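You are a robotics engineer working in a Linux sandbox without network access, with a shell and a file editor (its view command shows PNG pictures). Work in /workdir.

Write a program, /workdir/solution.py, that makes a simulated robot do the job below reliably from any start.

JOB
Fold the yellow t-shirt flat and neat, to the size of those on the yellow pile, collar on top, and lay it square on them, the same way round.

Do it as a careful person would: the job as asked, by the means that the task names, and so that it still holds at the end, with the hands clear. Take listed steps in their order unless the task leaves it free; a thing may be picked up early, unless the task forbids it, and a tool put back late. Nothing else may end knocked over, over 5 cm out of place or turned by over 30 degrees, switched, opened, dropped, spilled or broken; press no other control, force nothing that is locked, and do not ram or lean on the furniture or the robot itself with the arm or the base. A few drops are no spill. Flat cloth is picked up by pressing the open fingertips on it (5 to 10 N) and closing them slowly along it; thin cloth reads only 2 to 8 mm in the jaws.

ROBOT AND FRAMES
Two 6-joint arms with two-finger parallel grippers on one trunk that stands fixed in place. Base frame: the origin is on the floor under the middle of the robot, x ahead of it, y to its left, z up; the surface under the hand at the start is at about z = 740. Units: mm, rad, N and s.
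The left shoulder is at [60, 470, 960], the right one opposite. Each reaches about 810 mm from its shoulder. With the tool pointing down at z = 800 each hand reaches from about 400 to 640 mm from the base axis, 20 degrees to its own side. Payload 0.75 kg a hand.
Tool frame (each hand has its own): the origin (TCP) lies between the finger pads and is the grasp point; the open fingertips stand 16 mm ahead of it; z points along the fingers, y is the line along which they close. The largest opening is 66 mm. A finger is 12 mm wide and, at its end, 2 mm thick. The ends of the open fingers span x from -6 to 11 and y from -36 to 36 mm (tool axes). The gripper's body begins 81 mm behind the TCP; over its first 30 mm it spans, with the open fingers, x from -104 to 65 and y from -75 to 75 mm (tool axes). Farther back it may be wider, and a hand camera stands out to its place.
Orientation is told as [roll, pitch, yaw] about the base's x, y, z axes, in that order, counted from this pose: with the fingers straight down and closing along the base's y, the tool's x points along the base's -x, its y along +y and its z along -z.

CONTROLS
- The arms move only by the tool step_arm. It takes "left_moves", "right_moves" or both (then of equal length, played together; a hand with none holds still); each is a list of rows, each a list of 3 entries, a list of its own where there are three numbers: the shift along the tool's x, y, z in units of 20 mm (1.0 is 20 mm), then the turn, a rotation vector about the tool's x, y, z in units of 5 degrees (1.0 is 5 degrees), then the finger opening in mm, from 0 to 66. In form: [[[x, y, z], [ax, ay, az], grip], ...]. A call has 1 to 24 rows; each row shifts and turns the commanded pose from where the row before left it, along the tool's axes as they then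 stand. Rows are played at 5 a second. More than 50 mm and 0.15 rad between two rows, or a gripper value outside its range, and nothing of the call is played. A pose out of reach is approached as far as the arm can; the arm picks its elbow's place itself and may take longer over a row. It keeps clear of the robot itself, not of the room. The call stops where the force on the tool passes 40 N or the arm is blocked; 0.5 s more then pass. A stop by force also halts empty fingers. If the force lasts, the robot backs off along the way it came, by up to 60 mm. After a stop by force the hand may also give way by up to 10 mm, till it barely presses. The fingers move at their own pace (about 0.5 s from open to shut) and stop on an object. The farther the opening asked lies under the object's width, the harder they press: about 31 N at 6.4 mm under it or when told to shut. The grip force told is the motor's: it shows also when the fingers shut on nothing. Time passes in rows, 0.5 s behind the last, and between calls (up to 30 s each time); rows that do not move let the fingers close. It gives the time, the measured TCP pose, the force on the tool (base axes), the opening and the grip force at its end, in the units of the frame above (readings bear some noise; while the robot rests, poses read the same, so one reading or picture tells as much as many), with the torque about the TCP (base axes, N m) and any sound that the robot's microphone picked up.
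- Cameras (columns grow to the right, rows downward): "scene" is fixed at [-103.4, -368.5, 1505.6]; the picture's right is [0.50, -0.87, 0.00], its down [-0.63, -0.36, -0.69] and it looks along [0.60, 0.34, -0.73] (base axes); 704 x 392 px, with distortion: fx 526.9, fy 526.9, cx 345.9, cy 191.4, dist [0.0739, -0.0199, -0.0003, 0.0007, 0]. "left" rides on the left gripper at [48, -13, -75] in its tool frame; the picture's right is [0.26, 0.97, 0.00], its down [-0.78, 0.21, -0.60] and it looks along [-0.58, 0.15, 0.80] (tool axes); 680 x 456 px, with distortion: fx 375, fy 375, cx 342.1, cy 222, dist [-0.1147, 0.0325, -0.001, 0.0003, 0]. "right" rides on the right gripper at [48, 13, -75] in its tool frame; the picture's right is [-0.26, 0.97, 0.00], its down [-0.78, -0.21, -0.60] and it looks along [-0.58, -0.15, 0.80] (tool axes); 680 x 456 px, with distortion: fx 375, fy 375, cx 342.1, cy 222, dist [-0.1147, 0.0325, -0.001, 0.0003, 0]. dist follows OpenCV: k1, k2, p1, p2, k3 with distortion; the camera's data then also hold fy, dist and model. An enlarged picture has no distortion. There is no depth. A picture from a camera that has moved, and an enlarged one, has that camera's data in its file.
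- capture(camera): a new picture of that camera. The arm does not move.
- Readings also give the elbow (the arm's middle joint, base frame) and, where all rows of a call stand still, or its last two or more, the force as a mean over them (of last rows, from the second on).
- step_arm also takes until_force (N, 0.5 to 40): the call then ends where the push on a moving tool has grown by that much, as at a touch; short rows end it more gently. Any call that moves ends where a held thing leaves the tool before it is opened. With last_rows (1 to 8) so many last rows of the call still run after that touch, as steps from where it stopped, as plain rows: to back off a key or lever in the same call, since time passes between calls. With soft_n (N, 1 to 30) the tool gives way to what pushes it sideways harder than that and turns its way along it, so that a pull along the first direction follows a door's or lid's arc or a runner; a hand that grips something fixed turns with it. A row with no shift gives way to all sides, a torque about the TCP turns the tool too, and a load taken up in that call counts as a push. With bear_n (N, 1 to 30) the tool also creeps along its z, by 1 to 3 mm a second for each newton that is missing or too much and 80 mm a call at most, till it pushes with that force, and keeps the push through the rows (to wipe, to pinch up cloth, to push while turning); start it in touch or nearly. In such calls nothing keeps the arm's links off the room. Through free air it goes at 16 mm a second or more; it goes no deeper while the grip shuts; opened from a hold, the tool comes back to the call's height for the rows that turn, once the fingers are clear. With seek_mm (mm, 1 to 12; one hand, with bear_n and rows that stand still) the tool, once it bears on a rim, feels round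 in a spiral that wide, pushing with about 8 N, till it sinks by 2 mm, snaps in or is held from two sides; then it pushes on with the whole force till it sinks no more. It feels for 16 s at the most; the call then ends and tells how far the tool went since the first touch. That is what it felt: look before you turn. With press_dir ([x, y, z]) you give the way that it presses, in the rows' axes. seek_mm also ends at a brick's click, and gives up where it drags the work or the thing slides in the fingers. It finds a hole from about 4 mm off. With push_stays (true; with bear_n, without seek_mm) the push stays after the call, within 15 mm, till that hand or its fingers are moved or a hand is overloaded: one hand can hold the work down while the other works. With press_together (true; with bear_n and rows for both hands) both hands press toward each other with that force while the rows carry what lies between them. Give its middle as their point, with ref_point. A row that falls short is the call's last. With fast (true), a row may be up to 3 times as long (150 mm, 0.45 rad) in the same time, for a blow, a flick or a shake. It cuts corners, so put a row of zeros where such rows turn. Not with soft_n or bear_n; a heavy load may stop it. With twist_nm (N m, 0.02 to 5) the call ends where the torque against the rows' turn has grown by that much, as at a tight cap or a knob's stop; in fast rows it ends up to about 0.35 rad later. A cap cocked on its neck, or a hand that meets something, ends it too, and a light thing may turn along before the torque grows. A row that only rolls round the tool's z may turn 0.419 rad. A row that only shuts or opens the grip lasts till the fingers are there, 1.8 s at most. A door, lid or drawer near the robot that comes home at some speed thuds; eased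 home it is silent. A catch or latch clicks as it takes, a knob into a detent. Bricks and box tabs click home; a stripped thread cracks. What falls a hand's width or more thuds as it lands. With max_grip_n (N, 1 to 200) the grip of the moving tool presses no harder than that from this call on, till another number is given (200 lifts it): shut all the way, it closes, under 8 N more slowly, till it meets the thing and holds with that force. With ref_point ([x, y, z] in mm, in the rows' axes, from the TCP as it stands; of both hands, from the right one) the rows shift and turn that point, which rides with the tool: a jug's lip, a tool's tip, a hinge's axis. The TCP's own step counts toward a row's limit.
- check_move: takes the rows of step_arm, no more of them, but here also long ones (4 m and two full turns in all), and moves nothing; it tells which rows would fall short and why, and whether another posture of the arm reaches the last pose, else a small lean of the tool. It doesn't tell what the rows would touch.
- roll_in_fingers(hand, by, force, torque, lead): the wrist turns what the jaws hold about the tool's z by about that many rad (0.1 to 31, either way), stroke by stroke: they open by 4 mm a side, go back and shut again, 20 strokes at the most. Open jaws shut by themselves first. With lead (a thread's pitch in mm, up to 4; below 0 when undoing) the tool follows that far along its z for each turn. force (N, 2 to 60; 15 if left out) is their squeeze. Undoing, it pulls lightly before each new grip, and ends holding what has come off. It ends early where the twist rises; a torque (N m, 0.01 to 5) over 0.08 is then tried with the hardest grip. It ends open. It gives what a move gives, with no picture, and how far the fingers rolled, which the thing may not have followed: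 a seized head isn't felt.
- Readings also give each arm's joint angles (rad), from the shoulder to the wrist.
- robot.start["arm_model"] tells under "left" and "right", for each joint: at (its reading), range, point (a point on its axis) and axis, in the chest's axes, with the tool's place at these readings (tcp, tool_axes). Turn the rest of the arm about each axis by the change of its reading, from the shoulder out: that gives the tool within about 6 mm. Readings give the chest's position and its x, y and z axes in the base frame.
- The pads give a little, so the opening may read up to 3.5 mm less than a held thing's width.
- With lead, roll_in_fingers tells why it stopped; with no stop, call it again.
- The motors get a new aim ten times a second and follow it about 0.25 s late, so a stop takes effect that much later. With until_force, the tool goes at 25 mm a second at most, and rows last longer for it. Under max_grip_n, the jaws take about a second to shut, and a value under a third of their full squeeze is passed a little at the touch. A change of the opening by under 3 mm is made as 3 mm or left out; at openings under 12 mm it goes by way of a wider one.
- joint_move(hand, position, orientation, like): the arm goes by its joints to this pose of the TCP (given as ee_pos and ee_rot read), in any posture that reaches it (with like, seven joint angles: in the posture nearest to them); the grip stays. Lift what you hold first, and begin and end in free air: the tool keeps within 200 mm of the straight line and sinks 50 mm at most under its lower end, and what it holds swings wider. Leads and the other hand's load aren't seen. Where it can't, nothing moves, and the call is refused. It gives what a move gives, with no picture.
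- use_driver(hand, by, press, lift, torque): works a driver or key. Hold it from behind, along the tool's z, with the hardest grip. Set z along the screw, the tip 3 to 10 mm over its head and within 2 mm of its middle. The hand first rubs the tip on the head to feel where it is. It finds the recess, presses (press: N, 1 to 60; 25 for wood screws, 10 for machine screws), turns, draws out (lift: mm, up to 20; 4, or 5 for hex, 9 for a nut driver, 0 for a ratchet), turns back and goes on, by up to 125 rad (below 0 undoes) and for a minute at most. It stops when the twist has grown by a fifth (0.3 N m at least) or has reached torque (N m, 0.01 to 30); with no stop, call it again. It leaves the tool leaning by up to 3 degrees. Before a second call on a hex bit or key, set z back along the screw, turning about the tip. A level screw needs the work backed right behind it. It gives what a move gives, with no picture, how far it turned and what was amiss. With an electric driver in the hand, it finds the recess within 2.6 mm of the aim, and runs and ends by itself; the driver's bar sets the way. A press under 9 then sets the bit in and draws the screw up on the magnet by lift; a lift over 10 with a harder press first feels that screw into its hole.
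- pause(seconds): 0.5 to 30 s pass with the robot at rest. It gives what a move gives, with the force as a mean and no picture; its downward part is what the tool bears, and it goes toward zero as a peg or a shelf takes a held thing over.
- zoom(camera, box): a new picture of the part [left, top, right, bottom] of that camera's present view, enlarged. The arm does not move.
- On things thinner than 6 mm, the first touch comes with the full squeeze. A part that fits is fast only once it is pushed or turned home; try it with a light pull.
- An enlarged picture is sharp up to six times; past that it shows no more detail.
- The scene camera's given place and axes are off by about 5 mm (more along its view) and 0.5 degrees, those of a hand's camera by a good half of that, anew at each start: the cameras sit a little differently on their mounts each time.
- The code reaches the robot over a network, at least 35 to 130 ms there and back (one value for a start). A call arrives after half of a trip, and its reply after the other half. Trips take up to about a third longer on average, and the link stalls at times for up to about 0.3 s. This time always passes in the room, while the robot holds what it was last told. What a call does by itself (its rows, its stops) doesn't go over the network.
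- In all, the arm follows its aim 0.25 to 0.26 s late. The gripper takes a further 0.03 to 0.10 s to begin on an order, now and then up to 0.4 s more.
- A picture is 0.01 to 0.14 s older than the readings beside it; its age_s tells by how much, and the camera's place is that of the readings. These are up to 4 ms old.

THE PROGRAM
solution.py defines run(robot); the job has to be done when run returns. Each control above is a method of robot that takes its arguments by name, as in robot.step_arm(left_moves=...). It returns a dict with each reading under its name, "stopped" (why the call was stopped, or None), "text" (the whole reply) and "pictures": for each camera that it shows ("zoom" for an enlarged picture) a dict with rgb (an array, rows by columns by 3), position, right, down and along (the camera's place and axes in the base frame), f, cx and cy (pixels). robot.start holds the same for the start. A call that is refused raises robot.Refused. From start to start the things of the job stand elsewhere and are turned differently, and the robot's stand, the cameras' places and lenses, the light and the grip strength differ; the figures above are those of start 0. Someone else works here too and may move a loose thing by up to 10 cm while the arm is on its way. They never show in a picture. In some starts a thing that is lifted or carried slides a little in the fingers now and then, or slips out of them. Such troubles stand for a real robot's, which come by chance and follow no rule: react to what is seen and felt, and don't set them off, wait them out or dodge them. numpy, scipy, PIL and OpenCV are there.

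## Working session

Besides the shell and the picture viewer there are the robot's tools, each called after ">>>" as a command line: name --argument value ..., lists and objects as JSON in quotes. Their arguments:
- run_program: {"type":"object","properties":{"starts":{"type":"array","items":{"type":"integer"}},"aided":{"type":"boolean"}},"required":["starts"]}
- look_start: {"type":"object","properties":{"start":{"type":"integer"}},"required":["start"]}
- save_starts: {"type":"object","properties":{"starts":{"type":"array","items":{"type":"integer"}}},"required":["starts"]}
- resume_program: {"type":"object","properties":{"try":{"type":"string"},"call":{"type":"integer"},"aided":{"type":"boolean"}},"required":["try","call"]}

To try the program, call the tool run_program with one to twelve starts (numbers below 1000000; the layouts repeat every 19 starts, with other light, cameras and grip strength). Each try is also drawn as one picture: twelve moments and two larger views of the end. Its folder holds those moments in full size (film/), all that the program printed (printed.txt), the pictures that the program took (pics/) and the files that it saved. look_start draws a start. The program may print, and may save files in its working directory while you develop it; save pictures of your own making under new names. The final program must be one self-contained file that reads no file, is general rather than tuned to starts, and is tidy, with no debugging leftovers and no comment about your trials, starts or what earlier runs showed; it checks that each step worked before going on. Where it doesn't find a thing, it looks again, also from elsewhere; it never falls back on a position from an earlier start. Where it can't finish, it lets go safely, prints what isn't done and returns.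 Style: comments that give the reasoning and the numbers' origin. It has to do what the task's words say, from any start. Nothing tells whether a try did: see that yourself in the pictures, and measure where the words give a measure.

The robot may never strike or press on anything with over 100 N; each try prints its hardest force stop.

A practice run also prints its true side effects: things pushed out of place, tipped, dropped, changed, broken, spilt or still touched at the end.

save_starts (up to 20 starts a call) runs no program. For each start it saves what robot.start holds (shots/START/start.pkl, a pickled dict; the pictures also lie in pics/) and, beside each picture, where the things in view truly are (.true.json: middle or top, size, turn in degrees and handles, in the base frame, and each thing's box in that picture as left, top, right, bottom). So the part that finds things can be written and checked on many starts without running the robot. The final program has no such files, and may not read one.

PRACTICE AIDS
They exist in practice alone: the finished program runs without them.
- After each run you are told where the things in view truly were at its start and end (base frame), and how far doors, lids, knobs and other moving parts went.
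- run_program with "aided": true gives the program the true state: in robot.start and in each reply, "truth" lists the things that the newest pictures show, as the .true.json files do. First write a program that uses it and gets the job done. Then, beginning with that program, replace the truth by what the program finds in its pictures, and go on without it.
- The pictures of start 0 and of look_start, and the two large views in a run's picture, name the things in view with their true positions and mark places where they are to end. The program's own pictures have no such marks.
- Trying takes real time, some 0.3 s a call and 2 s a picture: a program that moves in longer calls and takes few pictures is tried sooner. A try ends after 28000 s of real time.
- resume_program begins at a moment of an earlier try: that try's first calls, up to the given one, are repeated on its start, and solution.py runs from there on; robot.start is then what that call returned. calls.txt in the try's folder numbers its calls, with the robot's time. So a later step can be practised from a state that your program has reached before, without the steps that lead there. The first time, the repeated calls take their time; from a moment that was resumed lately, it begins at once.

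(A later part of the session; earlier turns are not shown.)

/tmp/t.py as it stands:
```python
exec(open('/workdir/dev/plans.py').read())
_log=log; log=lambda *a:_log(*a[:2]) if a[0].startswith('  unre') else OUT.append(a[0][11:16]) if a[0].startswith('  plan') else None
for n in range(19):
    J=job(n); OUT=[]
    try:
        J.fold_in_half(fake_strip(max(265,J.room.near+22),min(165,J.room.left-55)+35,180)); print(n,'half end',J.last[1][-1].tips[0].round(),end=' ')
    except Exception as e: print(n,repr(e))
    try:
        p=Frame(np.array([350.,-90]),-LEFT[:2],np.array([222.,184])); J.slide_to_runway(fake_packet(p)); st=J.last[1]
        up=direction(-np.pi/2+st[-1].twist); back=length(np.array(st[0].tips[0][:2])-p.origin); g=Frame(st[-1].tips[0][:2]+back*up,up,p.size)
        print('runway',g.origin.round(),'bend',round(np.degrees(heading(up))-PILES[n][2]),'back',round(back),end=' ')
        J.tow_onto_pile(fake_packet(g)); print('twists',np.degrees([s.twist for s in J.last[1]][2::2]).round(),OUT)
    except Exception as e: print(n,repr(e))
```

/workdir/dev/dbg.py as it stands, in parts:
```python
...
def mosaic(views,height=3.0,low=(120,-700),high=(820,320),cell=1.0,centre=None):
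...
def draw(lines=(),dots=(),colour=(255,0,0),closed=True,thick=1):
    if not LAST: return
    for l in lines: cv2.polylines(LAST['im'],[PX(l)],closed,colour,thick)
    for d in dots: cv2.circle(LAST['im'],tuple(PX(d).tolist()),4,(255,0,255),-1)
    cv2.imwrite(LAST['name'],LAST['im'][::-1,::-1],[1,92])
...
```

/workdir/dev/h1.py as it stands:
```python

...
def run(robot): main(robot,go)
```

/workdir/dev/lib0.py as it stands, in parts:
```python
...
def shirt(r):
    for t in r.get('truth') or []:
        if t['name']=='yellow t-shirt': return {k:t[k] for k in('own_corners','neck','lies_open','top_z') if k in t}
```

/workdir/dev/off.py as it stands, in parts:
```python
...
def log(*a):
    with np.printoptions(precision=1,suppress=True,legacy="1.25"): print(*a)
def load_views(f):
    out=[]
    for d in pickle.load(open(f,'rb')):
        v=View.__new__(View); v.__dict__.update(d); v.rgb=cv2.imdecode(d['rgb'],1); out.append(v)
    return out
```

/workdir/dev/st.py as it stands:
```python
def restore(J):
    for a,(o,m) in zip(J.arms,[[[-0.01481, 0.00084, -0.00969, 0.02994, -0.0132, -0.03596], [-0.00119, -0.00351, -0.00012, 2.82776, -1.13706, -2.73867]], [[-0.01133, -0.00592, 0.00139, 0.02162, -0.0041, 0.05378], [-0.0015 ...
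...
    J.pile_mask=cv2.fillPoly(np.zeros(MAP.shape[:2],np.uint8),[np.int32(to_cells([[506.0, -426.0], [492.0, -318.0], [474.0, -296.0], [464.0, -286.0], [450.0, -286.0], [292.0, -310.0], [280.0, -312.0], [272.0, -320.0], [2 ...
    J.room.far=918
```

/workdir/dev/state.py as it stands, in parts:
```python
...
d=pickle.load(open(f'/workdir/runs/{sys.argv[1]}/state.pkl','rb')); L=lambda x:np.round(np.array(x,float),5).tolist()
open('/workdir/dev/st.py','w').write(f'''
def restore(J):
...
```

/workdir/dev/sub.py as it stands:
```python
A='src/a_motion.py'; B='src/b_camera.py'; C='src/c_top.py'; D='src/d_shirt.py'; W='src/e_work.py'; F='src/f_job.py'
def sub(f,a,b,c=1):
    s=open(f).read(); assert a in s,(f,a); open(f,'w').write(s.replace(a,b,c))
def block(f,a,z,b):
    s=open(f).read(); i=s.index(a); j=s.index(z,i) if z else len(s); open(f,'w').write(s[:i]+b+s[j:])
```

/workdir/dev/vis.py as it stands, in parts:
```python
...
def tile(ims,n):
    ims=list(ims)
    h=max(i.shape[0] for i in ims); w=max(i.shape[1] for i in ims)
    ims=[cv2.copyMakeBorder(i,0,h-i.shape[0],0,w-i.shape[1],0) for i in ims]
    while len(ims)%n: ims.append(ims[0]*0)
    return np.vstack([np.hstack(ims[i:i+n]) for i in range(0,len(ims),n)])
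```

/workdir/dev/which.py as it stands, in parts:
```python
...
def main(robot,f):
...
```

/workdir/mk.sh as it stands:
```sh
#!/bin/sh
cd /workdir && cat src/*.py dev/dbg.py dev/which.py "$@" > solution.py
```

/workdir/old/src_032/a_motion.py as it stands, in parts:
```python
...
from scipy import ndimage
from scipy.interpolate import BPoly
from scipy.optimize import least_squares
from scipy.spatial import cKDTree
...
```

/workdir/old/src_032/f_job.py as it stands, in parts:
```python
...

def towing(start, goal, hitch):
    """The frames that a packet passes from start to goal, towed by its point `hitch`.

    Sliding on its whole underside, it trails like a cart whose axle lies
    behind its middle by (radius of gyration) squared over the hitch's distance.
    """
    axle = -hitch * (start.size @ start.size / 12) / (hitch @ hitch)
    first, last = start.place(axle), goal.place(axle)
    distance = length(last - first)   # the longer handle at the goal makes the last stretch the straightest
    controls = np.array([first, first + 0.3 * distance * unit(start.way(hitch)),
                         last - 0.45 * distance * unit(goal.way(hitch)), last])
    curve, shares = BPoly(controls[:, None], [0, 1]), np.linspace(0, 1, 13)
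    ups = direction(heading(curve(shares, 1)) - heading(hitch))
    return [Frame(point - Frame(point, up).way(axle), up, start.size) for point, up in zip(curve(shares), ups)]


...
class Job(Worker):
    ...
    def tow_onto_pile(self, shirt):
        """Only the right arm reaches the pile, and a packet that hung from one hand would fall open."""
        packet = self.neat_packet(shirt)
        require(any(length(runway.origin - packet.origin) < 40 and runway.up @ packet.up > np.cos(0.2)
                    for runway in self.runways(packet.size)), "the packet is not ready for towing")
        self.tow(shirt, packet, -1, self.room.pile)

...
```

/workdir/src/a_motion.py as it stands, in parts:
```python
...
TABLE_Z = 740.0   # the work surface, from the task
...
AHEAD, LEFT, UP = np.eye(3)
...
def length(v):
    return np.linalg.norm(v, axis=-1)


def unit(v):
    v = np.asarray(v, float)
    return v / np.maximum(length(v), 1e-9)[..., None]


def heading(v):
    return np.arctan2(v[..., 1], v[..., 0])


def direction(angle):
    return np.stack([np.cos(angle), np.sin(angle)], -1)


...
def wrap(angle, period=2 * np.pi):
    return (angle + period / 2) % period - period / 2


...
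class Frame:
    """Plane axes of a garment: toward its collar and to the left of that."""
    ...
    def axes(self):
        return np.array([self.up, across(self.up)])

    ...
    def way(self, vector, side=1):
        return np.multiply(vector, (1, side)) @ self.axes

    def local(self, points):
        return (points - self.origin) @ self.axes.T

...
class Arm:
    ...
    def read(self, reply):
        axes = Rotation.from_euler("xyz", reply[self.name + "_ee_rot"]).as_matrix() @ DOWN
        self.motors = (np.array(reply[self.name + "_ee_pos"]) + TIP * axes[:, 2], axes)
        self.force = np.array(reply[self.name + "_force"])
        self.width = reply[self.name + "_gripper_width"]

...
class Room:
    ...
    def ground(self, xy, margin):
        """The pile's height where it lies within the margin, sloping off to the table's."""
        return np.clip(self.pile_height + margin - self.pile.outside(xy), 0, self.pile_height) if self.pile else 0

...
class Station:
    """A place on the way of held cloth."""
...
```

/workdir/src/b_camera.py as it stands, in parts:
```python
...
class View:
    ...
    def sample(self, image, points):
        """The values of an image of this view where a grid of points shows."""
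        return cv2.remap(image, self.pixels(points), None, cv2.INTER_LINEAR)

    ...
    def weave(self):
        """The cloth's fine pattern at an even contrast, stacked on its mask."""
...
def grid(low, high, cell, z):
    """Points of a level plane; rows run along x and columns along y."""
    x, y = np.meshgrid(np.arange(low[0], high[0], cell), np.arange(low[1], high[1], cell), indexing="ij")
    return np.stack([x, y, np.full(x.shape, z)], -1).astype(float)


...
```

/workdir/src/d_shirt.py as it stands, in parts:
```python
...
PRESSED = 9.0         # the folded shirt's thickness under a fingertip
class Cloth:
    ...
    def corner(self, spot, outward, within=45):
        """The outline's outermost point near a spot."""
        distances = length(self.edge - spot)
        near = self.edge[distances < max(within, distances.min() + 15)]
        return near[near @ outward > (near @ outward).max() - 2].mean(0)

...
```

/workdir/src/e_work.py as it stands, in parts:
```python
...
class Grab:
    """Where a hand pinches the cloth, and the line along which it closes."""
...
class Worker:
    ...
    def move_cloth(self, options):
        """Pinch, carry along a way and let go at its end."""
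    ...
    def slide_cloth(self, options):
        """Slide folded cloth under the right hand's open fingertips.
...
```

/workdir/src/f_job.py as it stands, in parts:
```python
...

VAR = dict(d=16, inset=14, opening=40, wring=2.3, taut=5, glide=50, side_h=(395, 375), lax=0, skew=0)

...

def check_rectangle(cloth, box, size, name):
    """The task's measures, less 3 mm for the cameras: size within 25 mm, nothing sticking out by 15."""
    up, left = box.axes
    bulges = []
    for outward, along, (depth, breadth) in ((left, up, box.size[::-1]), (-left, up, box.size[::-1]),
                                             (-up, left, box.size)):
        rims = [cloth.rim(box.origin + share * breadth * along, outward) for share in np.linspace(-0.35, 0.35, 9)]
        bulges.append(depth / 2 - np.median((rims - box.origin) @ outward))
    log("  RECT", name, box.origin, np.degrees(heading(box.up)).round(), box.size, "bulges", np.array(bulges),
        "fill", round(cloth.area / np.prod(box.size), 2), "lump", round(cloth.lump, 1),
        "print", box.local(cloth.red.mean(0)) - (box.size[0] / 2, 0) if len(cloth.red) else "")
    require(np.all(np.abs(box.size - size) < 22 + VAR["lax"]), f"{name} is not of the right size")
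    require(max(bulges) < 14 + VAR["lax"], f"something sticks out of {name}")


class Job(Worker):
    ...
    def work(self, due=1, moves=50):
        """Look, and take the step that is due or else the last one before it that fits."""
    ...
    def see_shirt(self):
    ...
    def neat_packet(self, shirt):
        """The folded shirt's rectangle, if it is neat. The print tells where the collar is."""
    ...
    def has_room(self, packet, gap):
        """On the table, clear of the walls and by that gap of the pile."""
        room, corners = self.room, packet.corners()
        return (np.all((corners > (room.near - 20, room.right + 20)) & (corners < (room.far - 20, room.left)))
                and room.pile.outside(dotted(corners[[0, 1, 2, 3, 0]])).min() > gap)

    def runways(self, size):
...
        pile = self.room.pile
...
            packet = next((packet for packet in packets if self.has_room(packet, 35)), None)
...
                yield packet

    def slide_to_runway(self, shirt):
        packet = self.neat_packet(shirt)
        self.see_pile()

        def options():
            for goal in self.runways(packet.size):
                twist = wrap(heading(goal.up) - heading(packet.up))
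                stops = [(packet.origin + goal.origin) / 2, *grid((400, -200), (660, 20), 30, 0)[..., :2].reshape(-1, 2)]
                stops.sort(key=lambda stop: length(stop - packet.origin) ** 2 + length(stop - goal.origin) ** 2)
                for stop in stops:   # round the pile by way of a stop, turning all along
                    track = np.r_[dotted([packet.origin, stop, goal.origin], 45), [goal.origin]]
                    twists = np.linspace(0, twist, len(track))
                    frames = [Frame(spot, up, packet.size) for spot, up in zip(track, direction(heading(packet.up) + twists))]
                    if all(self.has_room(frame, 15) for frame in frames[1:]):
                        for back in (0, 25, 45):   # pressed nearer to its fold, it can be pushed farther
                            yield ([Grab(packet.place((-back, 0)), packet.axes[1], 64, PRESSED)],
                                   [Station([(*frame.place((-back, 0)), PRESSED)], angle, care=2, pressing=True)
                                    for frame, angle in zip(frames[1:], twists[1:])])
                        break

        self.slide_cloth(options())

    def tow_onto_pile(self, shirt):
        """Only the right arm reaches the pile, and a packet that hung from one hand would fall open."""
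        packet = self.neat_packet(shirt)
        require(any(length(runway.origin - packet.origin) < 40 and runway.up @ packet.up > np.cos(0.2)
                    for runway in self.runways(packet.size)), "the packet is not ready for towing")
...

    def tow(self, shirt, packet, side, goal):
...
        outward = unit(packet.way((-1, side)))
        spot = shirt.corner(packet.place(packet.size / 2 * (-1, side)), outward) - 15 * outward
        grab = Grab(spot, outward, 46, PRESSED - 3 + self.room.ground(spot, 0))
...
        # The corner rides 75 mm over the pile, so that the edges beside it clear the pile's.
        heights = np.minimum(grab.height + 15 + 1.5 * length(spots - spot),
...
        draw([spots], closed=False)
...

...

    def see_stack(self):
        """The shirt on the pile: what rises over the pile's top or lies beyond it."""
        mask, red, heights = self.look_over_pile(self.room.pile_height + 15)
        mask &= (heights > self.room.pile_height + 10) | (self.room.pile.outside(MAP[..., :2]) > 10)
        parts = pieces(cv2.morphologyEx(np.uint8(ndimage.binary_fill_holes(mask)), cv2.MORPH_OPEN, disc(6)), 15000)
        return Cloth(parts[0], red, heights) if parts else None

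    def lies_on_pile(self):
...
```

```bash
cd /workdir && cut -c1-200 dev/st.py && cat dev/off.py dev/crops.py && cp -r src old/src_032 && python3 - <<'EOF'
exec(open('dev/sub.py').read())
block(F,'def towing(','def check_rectangle','')
sub(A,'from scipy.interpolate import BPoly\n','')
block(F,'    def runways(','    def slide_to_runway','''    def runways(self, size):
        """Places where the right corner of the packet's fold points at the pile, the least askew first."""
        pile = self.room.pile
        for skew in np.radians(np.arange(VAR["skew"], 91, 5)):
            goal = Frame(pile.origin, direction(heading(pile.up) + skew))
            packets = (Frame(goal.place(distance * unit(size)), goal.up, size) for distance in range(250, 400, 10))
            packet = next((packet for packet in packets if self.has_room(packet, 35)), None)
            if packet and length(packet.origin - self.right.shoulder[:2]) < 680:   # the reach for pressing
                yield packet

''')
block(F,'        self.tow(shirt, packet, -1, self.room.pile)','    def see_stack','''        self.tow(shirt, packet, -1, self.room.pile.origin)

    def tow(self, shirt, packet, side, goal):
        """Draw the packet's middle to the goal by a corner of its fold, where a pinch takes all layers."""
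        outward = unit(packet.way((-1, side)))
        spot = shirt.corner(packet.place(packet.size / 2 * (-1, side)), outward) - 15 * outward
        grab = Grab(spot, outward, 46, PRESSED - 3 + self.room.ground(spot, 0))
        end = goal + length(spot - packet.origin) * unit(goal - packet.origin)   # the middle trails in line
        spots = np.linspace(spot, end, 13)[1:]
        # The corner rides 75 mm over the pile, so that the edges beside it clear the pile's.
        heights = np.minimum(grab.height + 15 + 1.5 * length(spots - spot),
                             self.room.ground(goal, 0) + 20 + 0.6 * length(spots - end))
        draw([spots], closed=False)
        self.move_cloth([([grab], [Station([(*place, min(height, self.room.pile_height + 75))], step=22)
                                   for place, height in zip(spots, heights)])])

    def square_up(self, shirt):
        packet, pile = self.neat_packet(shirt), self.room.pile
        height = self.room.pile_height + PRESSED
        goal = Station([(*pile.origin, height)], wrap(heading(pile.up) - heading(packet.up)), care=2, pressing=True)
        self.slide_cloth([([Grab(packet.origin, packet.axes[1], 64, height)], [goal])])

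''')
sub(F,'lax=0)','lax=0, skew=0)')
s=open('dev/st.py').read()
if 'far' not in s: s+="    J.room.far=918\n"
open('dev/st.py','w').write(s)
open('dev/h1.py','w').write('''
def go(J): J.work()
def run(robot): main(robot,go)
''')
open('dev/k1.py','w').write('''
def go(J):
    VAR.update(skew=55,lax=30)
    J.slide_to_runway(J.see_shirt()); J.tow_onto_pile(J.see_shirt())
    for k in range(2):
        s=J.see_stack(); p=J.neat_packet(s); log('OFF',J.room.pile.local(p.origin),np.degrees(heading(p.up)-heading(J.room.pile.up))); J.square_up(s)
    J.lies_on_pile()
''')
EOF
./mk.sh dev/st.py dev/h1.py dev/k1.py; python3 /tmp/t.py
```

```text
def restore(J):
    for a,(o,m) in zip(J.arms,[[[-0.01481, 0.00084, -0.00969, 0.02994, -0.0132, -0.03596], [-0.00119, -0.00351, -0.00012, 2.82776, -1.13706, -2.73867]], [[-0.01133, -0.00592, 0.00139, 0.02162, -0.0041
    J.room.near,J.room.left,J.room.right=[210.0, 240.0, -638.0]
    J.room.pile=Frame(*np.array([[388.15756, -381.39209], [0.99062, 0.13664], [218.55152, 182.88916]])); J.room.pile_height=35.88391
    J.pile_mask=cv2.fillPoly(np.zeros(MAP.shape[:2],np.uint8),[np.int32(to_cells([[506.0, -426.0], [492.0, -318.0], [474.0, -296.0], [464.0, -286.0], [450.0, -286.0], [292.0, -310.0], [280.0, -312.0],
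import sys,pickle,glob,os; sys.path.insert(0,'/workdir/dev')
exec(''.join(open(f).read() for f in sorted(glob.glob('/workdir/src/*.py'))+['/workdir/dev/dbg.py']))
from vis import tile
def log(*a):
    with np.printoptions(precision=1,suppress=True,legacy="1.25"): print(*a)
def load_views(f):
    out=[]
    for d in pickle.load(open(f,'rb')):
        v=View.__new__(View); v.__dict__.update(d); v.rgb=cv2.imdecode(d['rgb'],1); out.append(v)
    return out
import sys,glob,os,re; sys.path.insert(0,'/workdir/dev')
from vis import *
# usage: crops.py RUN 'pat[:n],...' cell [mm] [groups per row]: crops centred on the outlined cloth
runs=sorted(glob.glob('/workdir/runs/%s*'%sys.argv[1]) if '_' not in sys.argv[1] else sum([glob.glob('/workdir/runs/'+a) for a in sys.argv[1].split(',')],[]),key=lambda r:(r.split('_')[0],len(r),r))
cell=int(sys.argv[3]); mm=int(sys.argv[4]) if len(sys.argv)>4 else 360; G=int(sys.argv[5]) if len(sys.argv)>5 else 1
ims=[]
for r in runs:
    row=[]
    for p in sys.argv[2].split(','):
        p,i=(p.split(':')+['-1'])[:2]; fs=sorted(glob.glob(f'{r}/top*{p}*.jpg'))
        try: f=fs[int(i)]
        except IndexError: row.append(np.zeros((cell,cell,3),np.uint8)); continue
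        m=cv2.imread(f); t=open(r+'/log.txt').read(); t=t[t.index('LOOK %d '%int(os.path.basename(f)[3:5])):]
        q=re.search(r"(?:'centre':|middle) \[ *(-?[\d.]+),? +(-?[\d.]+)",t); c=(819-float(q[1]),319-float(q[2]))
        m=cv2.resize(cv2.getRectSubPix(m,(mm,mm),(float(c[1]),float(c[0]))),(cell,cell),interpolation=cv2.INTER_AREA)
        row.append(cv2.putText(m,r.split('start')[-1]+':'+os.path.basename(f)[3:-4],(4,14),0,0.5,(0,0,255),1))
    if any(m.any() for m in row): ims+=row
n=len(row)*G; cv2.imwrite('/workdir/pics/a.jpg',tile(ims+[ims[0]*0]*(-len(ims)%n),n),[1,90])
  unreachable the left hand cannot follow the cloth's way
0 half end [ 433. -163.   30.] runway [ 619. -225.] bend 0 back 0 twists [0. 0. 0. 0. 0. 0.] [' 4.14', ' 0.51', ' 0.17']
  unreachable the left hand cannot follow the cloth's way
1 half end [ 433. -163.   30.] runway [ 662. -156.] bend 45 back 0 twists [0. 0. 0. 0. 0. 0.] [' 4.17', ' 1.70', ' 0.13']
  unreachable the left hand cannot follow the cloth's way
2 half end [ 433. -163.   30.] runway [ 627. -137.] bend 0 back 0 twists [0. 0. 0. 0. 0. 0.] [' 4.17', ' 1.29', ' 0.19']
  unreachable the left hand cannot follow the cloth's way
  unreachable the left hand cannot follow the cloth's way
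  unreachable the left hand cannot follow the cloth's way
3 half end [ 433. -149.   30.] runway [ 707. -303.] bend 25 back 0 twists [0. 0. 0. 0. 0. 0.] [' 2.89', ' 1.23', ' 0.15']
  unreachable the left hand cannot follow the cloth's way
  unreachable the left hand cannot follow the cloth's way
  unreachable the left hand cannot follow the cloth's way
4 half end [ 433. -155.   30.] runway [ 517. -212.] bend 0 back 0 twists [0. 0. 0. 0. 0. 0.] [' 2.90', ' 0.55', ' 0.21']
  unreachable the left hand cannot follow the cloth's way
5 half end [ 433. -163.   30.] runway [ 635. -111.] bend 40 back 0 twists [0. 0. 0. 0. 0. 0.] [' 4.17', ' 1.74', ' 0.12']
  unreachable the left hand cannot follow the cloth's way
  unreachable the left hand cannot follow the cloth's way
  unreachable the left hand cannot follow the cloth's way
6 half end [ 433. -155.   30.] runway [ 680. -239.] bend 35 back 0 twists [0. 0. 0. 0. 0. 0.] [' 2.90', ' 1.36', ' 0.13']
  unreachable the left hand cannot follow the cloth's way
  unreachable the left hand cannot follow the cloth's way
  unreachable the left hand cannot follow the cloth's way
7 half end [ 433. -155.   30.] runway [ 715. -319.] bend 15 back 0 twists [0. 0. 0. 0. 0. 0.] [' 2.90', ' 1.25', ' 0.16']
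  unreachable the left hand cannot follow the cloth's way
8 half end [ 433. -163.   30.] runway [ 654. -337.] bend 10 back 0 twists [0. 0. 0. 0. 0. 0.] [' 4.17', ' 0.40', ' 0.16']
  unreachable the left hand cannot follow the cloth's way
9 half end [ 433. -163.   30.] runway [ 586. -125.] bend 0 back 0 twists [0. 0. 0. 0. 0. 0.] [' 4.17', ' 0.78', ' 0.18']
  unreachable the left hand cannot follow the cloth's way
10 half end [ 433. -163.   30.] runway [ 577. -252.] bend 0 back 0 twists [0. 0. 0. 0. 0. 0.] [' 4.17', ' 0.40', ' 0.25']
  unreachable the left hand cannot follow the cloth's way
  unreachable the left hand cannot follow the cloth's way
  unreachable the left hand cannot follow the cloth's way
11 half end [ 433. -155.   30.] runway [ 567. -282.] bend 0 back 0 twists [0. 0. 0. 0. 0. 0.] [' 2.90', ' 0.41', ' 0.26']
  unreachable the left hand cannot follow the cloth's way
12 half end [ 433. -163.   30.] runway [ 461. -121.] bend 0 back 0 twists [0. 0. 0. 0. 0. 0.] [' 4.14', ' 0.46', ' 0.20']
  unreachable the left hand cannot follow the cloth's way
13 half end [ 433. -163.   30.] runway [ 655. -163.] bend 35 back 0 twists [0. 0. 0. 0. 0. 0.] [' 4.17', ' 1.46', ' 0.11']
  unreachable the left hand cannot follow the cloth's way
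14 half end [ 433. -163.   30.] runway [ 652. -218.] bend 0 back 0 twists [0. 0. 0. 0. 0. 0.] [' 4.14', ' 0.80', ' 0.17']
  unreachable the left hand cannot follow the cloth's way
  unreachable the left hand cannot follow the cloth's way
  unreachable the left hand cannot follow the cloth's way
15 half end [ 447. -159.   30.] runway [ 676. -223.] bend 20 back 0 twists [0. 0. 0. 0. 0. 0.] [' 3.07', ' 1.30', ' 0.14']
  unreachable the left hand cannot follow the cloth's way
  unreachable the left hand cannot follow the cloth's way
  unreachable the left hand cannot follow the cloth's way
16 half end [ 433. -155.   30.] runway [ 655. -251.] bend 0 back 0 twists [0. 0. 0. 0. 0. 0.] [' 2.90', ' 0.72', ' 0.16']
  unreachable the left hand cannot follow the cloth's way
17 half end [ 433. -163.   30.] runway [ 687. -207.] bend 20 back 0 twists [0. 0. 0. 0. 0. 0.] [' 4.17', ' 1.32', ' 0.15']
  unreachable the left hand cannot follow the cloth's way
18 half end [ 433. -163.   30.] runway [599. -82.] bend 20 back 0 twists [0. 0. 0. 0. 0. 0.] [' 4.17', ' 1.51', ' 0.12']
```

>>> resume_program --try "030_start2" --call 164 --aided true

```text
start 2: the program ran to its end; ended at 244 s after 30 calls; force stops 0; side effects: none; picture: runs/033_start2/film.png
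truly, at the start (base frame, mm): yellow t-shirt middle [464.0, -106.0, 762.0], its own corners (two of the hem, then the upper outer ends) [[418.0, -136.0, 743.0], [467.0, -100.0, 742.0], [505.0, -163.0, 741.0], [404.0, 2.0, 742.0]], the middle of its top edge [505.0, -65.0, 742.0], 22% lying open; folded yellow t-shirt middle [388.0, -379.0, 771.0], turned -84.0 degrees
truly, at the end (base frame, mm): yellow t-shirt middle [331.0, -115.0, 753.0], its own corners (two of the hem, then the upper outer ends) [[374.0, -27.0, 755.0], [386.0, -38.0, 746.0], [311.0, -48.0, 758.0], [366.0, -134.0, 748.0]], the middle of its top edge [389.0, -22.0, 751.0], 25% lying open; folded yellow t-shirt middle [388.0, -379.0, 771.0], turned -84.0 degrees; folded yellow t-shirt middle [390.0, -384.0, 750.0], turned -86.0 degrees
Untidy('the packet is not ready for towing')
```

```bash
cd /workdir && cut -c1-220 runs/033_start2/log.txt; python3 dev/show.py 033_start2
```

```text
Room [210.0, 918, 240.0, -638.0]
  #1 rows 3 t 214.5 real 1 | l at [ 477  126 1133] err [-1  1  3] F [  7 -10   6] w 65.9 | r at [ 492 -169 1143] err [-1  0  0] F [-5 -5 -3] w 65.9
  #4 rows 4 t 216.1 real 7 | l at [ 409  163 1161] err [-1  1  4] F [ 4 -6  3] w 65.9 | r at [ 413 -223 1153] err [ 3 -1 -4] F [6 7 4] w 65.9
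LOOK 1 start area 0.26 print 0.85 H [17.6 23.2 26.2 28.8 33.2] call 7 middle [351.4 -81.7]
TRUTH start {'centre': [353.0, -77.0, 754.0], 'corners': [[434.0, -168.0, 760.0], [433.0, 20.0, 750.0], [268.0, 20.0, 748.0], [275.0, -182.0, 765.0]], 'top_z': 778.0, 'own_corners': [[374.0, -174.0, 755.0], [357.0, -172.
  RECT the packet [352. -84.] -90.0 [216. 176.] bulges [2. 0. 0.] fill 0.95 lump 8.6 print [-142.2  -15.6]
  #8 rows 8 t 219.7 real 15 | l at [ 367  406 1164] err [-2  6  4] F [ 4 -1  4] w 65.9 | r at [ 453 -316 1076] err [ 1  1 -4] F [4 5 2] w 65.9
  #10 rows 5 t 221.4 real 18 | l at [ 367  406 1164] err [-3  6  4] F [ 4 -1  3] w 65.9 | r at [ 454 -435 1073] err [ 2 -2 -4] F [5 1 2] w 65.9
  #12 rows 5 t 223.1 real 20 | l at [ 367  406 1163] err [-3  6  4] F [4 0 3] w 65.9 | r at [ 353 -435 1080] err [ 1 -2  1] F [4 2 3] w 65.9
  #14 rows 6 t 225.0 real 23 | l at [ 367  406 1163] err [-3  6  4] F [3 0 4] w 65.9 | r at [ 350 -321 1079] err [-1 -4 -3] F [-2 -4 -4] w 65.9
PILE [ 387.4 -379.5] 6.7 [224.7 190.1] 37.2 truth ([388.0, -379.0, 771.0], 6.0)
  plan cost 0.59 cpu 0.2 [('r', 'off', 0.0, 'z0', array([0., 0.]), 'z1', array([-0., -0.]))] to [[336, -114, 9]]
MOVE [('r', array([352., -84.]), -0.0)]
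  #17 rows 14 t 229.4 real 29 | l at [ 367  406 1163] err [-3  6  4] F [3 0 2] w 65.9 | r at [353 -90 828] err [ 1 -6  0] F [-5 -6  2] w 65.9
  #18 rows 2 t 230.4 real 31 | l at [ 367  406 1163] err [-3  6  4] F [ 3 -1  2] w 65.9 | r at [357 -85 777] err [ 5 -1  3] F [0 2 2] w 65.9
  #20 rows 3 t 232.4 real 53 | l at [ 367  406 1163] err [-3  6  4] F [2 0 2] w 65.9 | r at [355 -85 751] err [ 8 -2  6] F [0 0 6] w 63.0
  #21 rows 1 t 233.2 real 65 | l at [ 367  406 1163] err [-3  6  4] F [ 3 -1  1] w 65.9 | r at [355 -85 751] err [ 8 -2  7] F [1 0 9] w 63.0
  #22 rows 24 t 238.6 real 181 | l at [ 367  406 1163] err [-3  6  3] F [2 0 1] w 65.9 | r at [ 340 -110  749] err [4 5 6] F [1 3 9] w 62.6
  #23 rows 4 t 239.9 real 201 | l at [ 367  406 1163] err [-3  6  3] F [2 0 2] w 65.9 | r at [ 335 -119  822] err [ -2  -5 -11] F [-1  1 -4] w 62.6
  #24 rows 8 t 242.2 real 204 | l at [ 473  128 1142] err [-4  4 12] F [-8 10 -7] w 65.9 | r at [ 491 -167 1132] err [ -2   3 -10] F [ 0 -1 -4] w 65.9
  #27 rows 4 t 243.7 real 209 | l at [ 409  162 1162] err [-1  0  5] F [ 7 -9  6] w 65.9 | r at [ 410 -222 1151] err [ 1  0 -5] F [6 7 5] w 65.9
LOOK 2 slid area 0.26 print 0.90 H [17.6 21.6 24.6 27.2 31.7] call 30 middle [ 336.3 -114.4]
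TRUTH slid {'centre': [331.0, -115.0, 753.0], 'corners': [[458.0, -81.0, 761.0], [323.0, 6.0, 761.0], [207.0, -141.0, 752.0], [334.0, -242.0, 747.0]], 'top_z': 778.0, 'own_corners': [[374.0, -27.0, 755.0], [386.0, -38.0,
  RECT the packet [ 337.7 -114.5] 50.0 [221.3 177.1] bulges [2.4 3.6 4.5] fill 0.92 lump 7.4 print [-141.2  -13. ]
Traceback (most recent call last):
  File "solution.py", line 1553, in main
    f(J)
    ~^^^
  File "solution.py", line 1568, in go
    J.slide_to_runway(J.see_shirt()); J.tow_onto_pile(J.see_shirt())
                                      ~~~~~~~~~~~~~~~^^^^^^^^^^^^^^^
  File "solution.py", line 1377, in tow_onto_pile
    require(any(length(runway.origin - packet.origin) < 40 and runway.up @ packet.up > np.cos(0.2)
    ~~~~~~~^^^^^^^^^^^^^^^^^^^^^^^^^^^^^^^^^^^^^^^^^^^^^^^^^^^^^^^^^^^^^^^^^^^^^^^^^^^^^^^^^^^^^^^
  File "solution.py", line 38, in require
    raise Untidy(complaint)
<run_path>.Untidy: the packet is not ready for towing

033_start2
LOOK 1 start area 0.26 print 0.85 H [17.6 23.2 26.2 28.8 33.2] call 7 middle [351.4 -81.7]
  RECT the packet [352. -84.] -90.0 [216. 176.] bulges [2. 0. 0.] fill 0.95 lump 8.6 print [-142.2  -15.6]
PILE [ 387.4 -379.5] 6.7 [224.7 190.1] 37.2 truth ([388.0, -379.0, 771.0], 6.0)
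  plan cost 0.59 cpu 0.2 [('r', 'off', 0.0, 'z0', array([0., 0.]), 'z1', array([-0., -0.]))] to [[336, -114, 9]]
MOVE [('r', array([352., -84.]), -0.0)]
  #18 rows 2 t 230.4 real 31 | l at [ 367  406 1163] err [-3  6  4] F [ 3 -1  2] w 65.9 | r at [357 -85 777] err [ 5 -1  3] F [0 2 2] w 65.9
LOOK 2 slid area 0.26 print 0.90 H [17.6 21.6 24.6 27.2 31.7] call 30 middle [ 336.3 -114.4]
  RECT the packet [ 337.7 -114.5] 50.0 [221.3 177.1] bulges [2.4 3.6 4.5] fill 0.92 lump 7.4 print [-141.2  -13. ]
Traceback (most recent call last):
  File "solution.py", line 1553, in main
    f(J)
    ~^^^
  File "solution.py", line 1568, in go
    J.slide_to_runway(J.see_shirt()); J.tow_onto_pile(J.see_shirt())
                                      ~~~~~~~~~~~~~~~^^^^^^^^^^^^^^^
  File "solution.py", line 1377, in tow_onto_pile
    require(any(length(runway.origin - packet.origin) < 40 and runway.up @ packet.up > np.cos(0.2)
    ~~~~~~~^^^^^^^^^^^^^^^^^^^^^^^^^^^^^^^^^^^^^^^^^^^^^^^^^^^^^^^^^^^^^^^^^^^^^^^^^^^^^^^^^^^^^^^
  File "solution.py", line 38, in require
    raise Untidy(complaint)
<run_path>.Untidy: the packet is not ready for towing
```

View /workdir/pics/a.jpg

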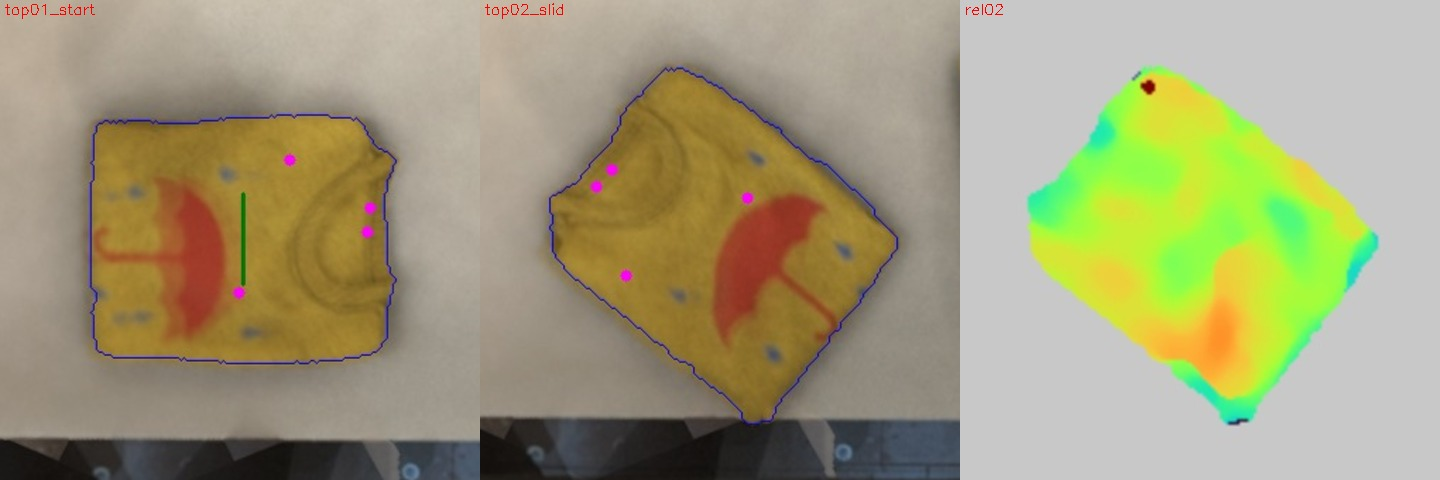

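```bash
cd /workdir && tail -9 runs/033_start2/calls.txt | cut -c1-100 && python3 - <<'EOF'
exec(open('dev/sub.py').read())
sub(F,'np.cos(0.2)','np.cos(0.35)')
sub('dev/k1.py','J.slide_to_runway(J.see_shirt()); ','J.room.pile.size+=7; ')
EOF
./mk.sh dev/st.py dev/h1.py dev/k1.py
```

```text
186 238.6 s step_arm
187 239.9 s step_arm
188 242.2 s step_arm
189 242.2 s capture
190 242.3 s capture
191 243.7 s step_arm
192 243.8 s capture
193 243.9 s capture
194 244.1 s capture
```

>>> resume_program --try "033_start2" --call 187 --aided true

```text
start 2: the program ran to its end; ended at 304 s after 54 calls; force stops 0; side effects: none; picture: runs/034_start2/film.png
truly, at the start (base frame, mm): yellow t-shirt middle [464.0, -106.0, 762.0], its own corners (two of the hem, then the upper outer ends) [[418.0, -136.0, 743.0], [467.0, -100.0, 742.0], [505.0, -163.0, 741.0], [404.0, 2.0, 742.0]], the middle of its top edge [505.0, -65.0, 742.0], 22% lying open; folded yellow t-shirt middle [388.0, -379.0, 771.0], turned -84.0 degrees
truly, at the end (base frame, mm): yellow t-shirt middle [387.0, -377.0, 794.0], its own corners (two of the hem, then the upper outer ends) [[462.0, -311.0, 792.0], [464.0, -320.0, 790.0], [408.0, -308.0, 800.0], [411.0, -407.0, 790.0]], the middle of its top edge [479.0, -330.0, 796.0], 25% lying open; folded yellow t-shirt middle [388.0, -379.0, 771.0], turned -84.0 degrees; folded yellow t-shirt middle [390.0, -384.0, 750.0], turned -86.0 degrees
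```

```bash
cd /workdir && cut -c1-220 runs/034_start2/log.txt | sed 's/| l at.*| r/| r/' | grep -v TRUTH | tail -n +6; python3 dev/show.py 034_start2 >/dev/null
```

```text
  plan cost 0.10 cpu 0.1 [('r', 'off', 0.0, 'z0', array([-0., -0.]), 'z1', array([-0.,  0.]))] to [[409, -490, 56]]
MOVE [('r', array([ 335.7, -224.7]), -85.0)]
  #8 rows 9 t 247.7 real 12 | r at [ 340 -220  838] err [ 4  5 12] F [1 1 3] w 45.7
  #9 rows 2 t 248.7 real 13 | r at [ 342 -220  785] err [ 6  5 14] F [2 1 2] w 45.7
  #11 rows 3 t 250.2 real 19 | r at [ 337 -223  747] err [ 8  6 15] F [-1 -1 10] w 45.4
  #12 rows 8 t 252.4 real 33 | r at [ 337 -218  748] err [ 7 12 14] F [0 2 8] w 6.8
  #13 rows 2 t 253.4 real 40 | r at [ 335 -223  762] err [0 2 1] F [ 0  1 -4] w 6.5
  #14 rows 19 t 257.8 real 68 | r at [ 409 -482  800] err [0 8 4] F [-6  1  2] w 6.5
  #15 rows 7 t 259.8 real 79 | r at [ 409 -484  907] err [ 0  6 -4] F [ 1  0 -3] w 30.6
  #16 rows 10 t 262.4 real 81 | r at [ 450 -319 1086] err [-2 -2  6] F [-5 -4 -3] w 65.5
  #18 rows 5 t 264.1 real 84 | r at [ 453 -433 1077] err [ 1 -1  0] F [5 2 2] w 65.5
  #20 rows 5 t 265.9 real 86 | r at [ 352 -435 1082] err [ 0 -3  3] F [2 1 2] w 65.5
  #22 rows 6 t 267.8 real 88 | r at [ 350 -323 1088] err [-1 -7  6] F [-2 -5 -3] w 65.5
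LOOK 2 pile area 0.28 print 1.07 H [22.7 27.2 29.3 31.9 36.3] call 24 middle [ 395.1 -381.3]
  pile truth ([388.0, -379.0, 771.0], 6.0)
  RECT the packet [ 395.6 -380. ] 68.0 [222.5 208. ] bulges [5.9 5.9 2.6] fill 0.84 lump 6.8 print [-150.1  -10.3]
OFF [7.5 0.3] 60.345123262627155
  RECT the packet [ 395.6 -380. ] 68.0 [222.5 208. ] bulges [5.9 5.9 2.6] fill 0.84 lump 6.8 print [-150.1  -10.3]
  plan cost 0.25 cpu 0.1 [('r', 'off', 0.0, 'z0', array([0., 0.]), 'z1', array([0., 0.]))] to [[388, -381, 52]]
MOVE [('r', array([ 395.6, -380. ]), 158.0)]
  #25 rows 7 t 271.6 real 95 | r at [ 399 -378  875] err [ 4  2 10] F [0 0 3] w 65.5
  #26 rows 2 t 272.6 real 95 | r at [ 402 -376  821] err [ 6  4 11] F [2 0 3] w 65.5
  #28 rows 3 t 274.6 real 108 | r at [ 399 -377  791] err [10  7 18] F [-3 -1 22] w 63.4
  #29 rows 9 t 277.0 real 130 | r at [ 401 -375  792] err [13  6 12] F [6 1 8] w 62.3
  #30 rows 4 t 278.4 real 139 | r at [ 387 -378  869] err [-1  3 -2] F [-1  0 -5] w 62.6
  #31 rows 9 t 280.8 real 140 | r at [ 451 -318 1078] err [-1 -1 -2] F [-1 -1 -5] w 65.5
  #33 rows 5 t 282.5 real 143 | r at [ 453 -435 1077] err [ 1 -3  0] F [6 2 3] w 65.5
  #35 rows 5 t 284.2 real 145 | r at [ 352 -437 1082] err [ 0 -5  2] F [4 1 3] w 65.5
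  #37 rows 6 t 286.1 real 147 | r at [ 348 -321 1087] err [-4 -4  5] F [-3 -4 -2] w 65.5
LOOK 3 pile area 0.27 print 0.92 H [21.1 28.1 31.2 34.2 38.6] call 39 middle [ 391.1 -378.9]
  pile truth ([388.0, -379.0, 771.0], 6.0)
  RECT the packet [ 389.7 -379.6] 21.0 [222.6 196.2] bulges [5.1 5.4 5.6] fill 0.85 lump 7.4 print [-142.2  -17. ]
OFF [1.8 1.6] 12.702575655205283
  RECT the packet [ 389.7 -379.6] 21.0 [222.6 196.2] bulges [5.1 5.4 5.6] fill 0.85 lump 7.4 print [-142.2  -17. ]
  plan cost 0.03 cpu 0.0 [('r', 'off', -0.0, 'z0', array([-0., -0.]), 'z1', array([0., 0.]))] to [[388, -381, 45]]
MOVE [('r', array([ 389.7, -379.6]), 111.0)]
  #40 rows 10 t 290.6 real 153 | r at [ 394 -376  874] err [5 3 9] F [1 1 3] w 65.5
  #41 rows 2 t 291.6 real 153 | r at [ 395 -377  819] err [ 5  3 10] F [1 0 3] w 65.5
  #43 rows 3 t 293.6 real 164 | r at [ 394 -376  791] err [10  6 16] F [-4 -2 21] w 63.0
  #44 rows 2 t 294.6 real 174 | r at [ 399 -376  792] err [11  5 16] F [-3 -2 20] w 62.6
  #45 rows 4 t 296.0 real 184 | r at [ 389 -378  865] err [ 1  3 -1] F [ 0  0 -4] w 62.6
  #46 rows 9 t 298.4 real 186 | r at [ 453 -319 1078] err [ 1 -2 -2] F [ 0  0 -3] w 65.5
  #48 rows 5 t 300.1 real 188 | r at [ 455 -435 1077] err [ 3 -3  0] F [6 2 3] w 65.5
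  #50 rows 5 t 301.8 real 190 | r at [ 352 -437 1083] err [ 0 -4  4] F [3 0 4] w 65.5
  #52 rows 6 t 303.7 real 192 | r at [ 351 -323 1088] err [ 0 -6  6] F [-2 -4 -2] w 65.5
LOOK 4 pile area 0.27 print 0.89 H [21.4 28.5 31.4 34.8 39.9] call 54 middle [ 391.4 -379.1]
  pile truth ([388.0, -379.0, 771.0], 6.0)
  RECT the packet [ 390.8 -378.8] 20.0 [222.7 195.2] bulges [5.  4.  4.4] fill 0.85 lump 8.0 print [-143.  -17.]
  STACK off [3.  2.2] 11.8 corners 26.7
```

View /workdir/pics/a.jpg

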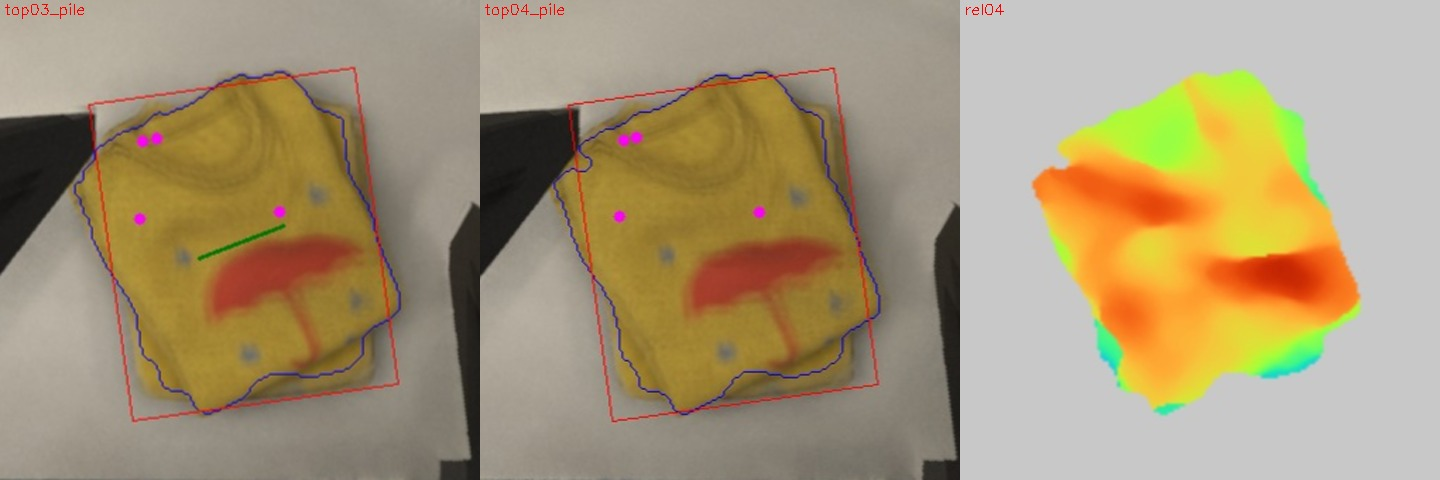

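```bash
cd /workdir && cat > /tmp/u.py <<'EOF'
exec(open('/workdir/dev/off.py').read())
ims=[]
for f in ['034_start2/views02','034_start2/views04',sorted(glob.glob('/workdir/runs/032_start2/views*'))[-1][14:-4]]:
    views=load_views(f'/workdir/runs/{f}.pkl')
    points=grid((218,-550),(558,-210),2,TABLE_Z)
    weaves=[v.weave() for v in views]
    levels=np.arange(-15.0,100,3); out=[]
    raw=[]
    for level in levels:
        seen=np.array([v.sample(w,points+level*UP) for v,w in zip(views,weaves)])
        raw.append(seen.sum(0)**2-(seen**2).sum(0))
    ims.append(mosaic(views,64,(218,-550),(558,-210))[::-1,::-1,::-1].copy())
    for sig in (3,1.5):
        sc=np.array([(lambda p:p[...,0]/(p[...,1]+0.5))(cv2.GaussianBlur(r,(0,0),sig)) for r in raw])
        H=levels[sc.argmax(0)]; T=sc.max(0)
        im=cv2.applyColorMap(np.uint8(np.clip((H-20)/60,0,1)*255),cv2.COLORMAP_TURBO); im[T<0.17]=255
        ims.append(cv2.resize(im,None,fx=2,fy=2,interpolation=0)[::-1,::-1].copy())
        if sig==3: ims.append(cv2.resize(cv2.applyColorMap(np.uint8(np.clip(sc[levels>52].max(0),0,1)*255),cv2.COLORMAP_TURBO),None,fx=2,fy=2)[::-1,::-1].copy())
cv2.imwrite('/workdir/pics/a.jpg',tile(ims,4))
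EOF
python3 /tmp/u.py
```

```text
(no output)
```

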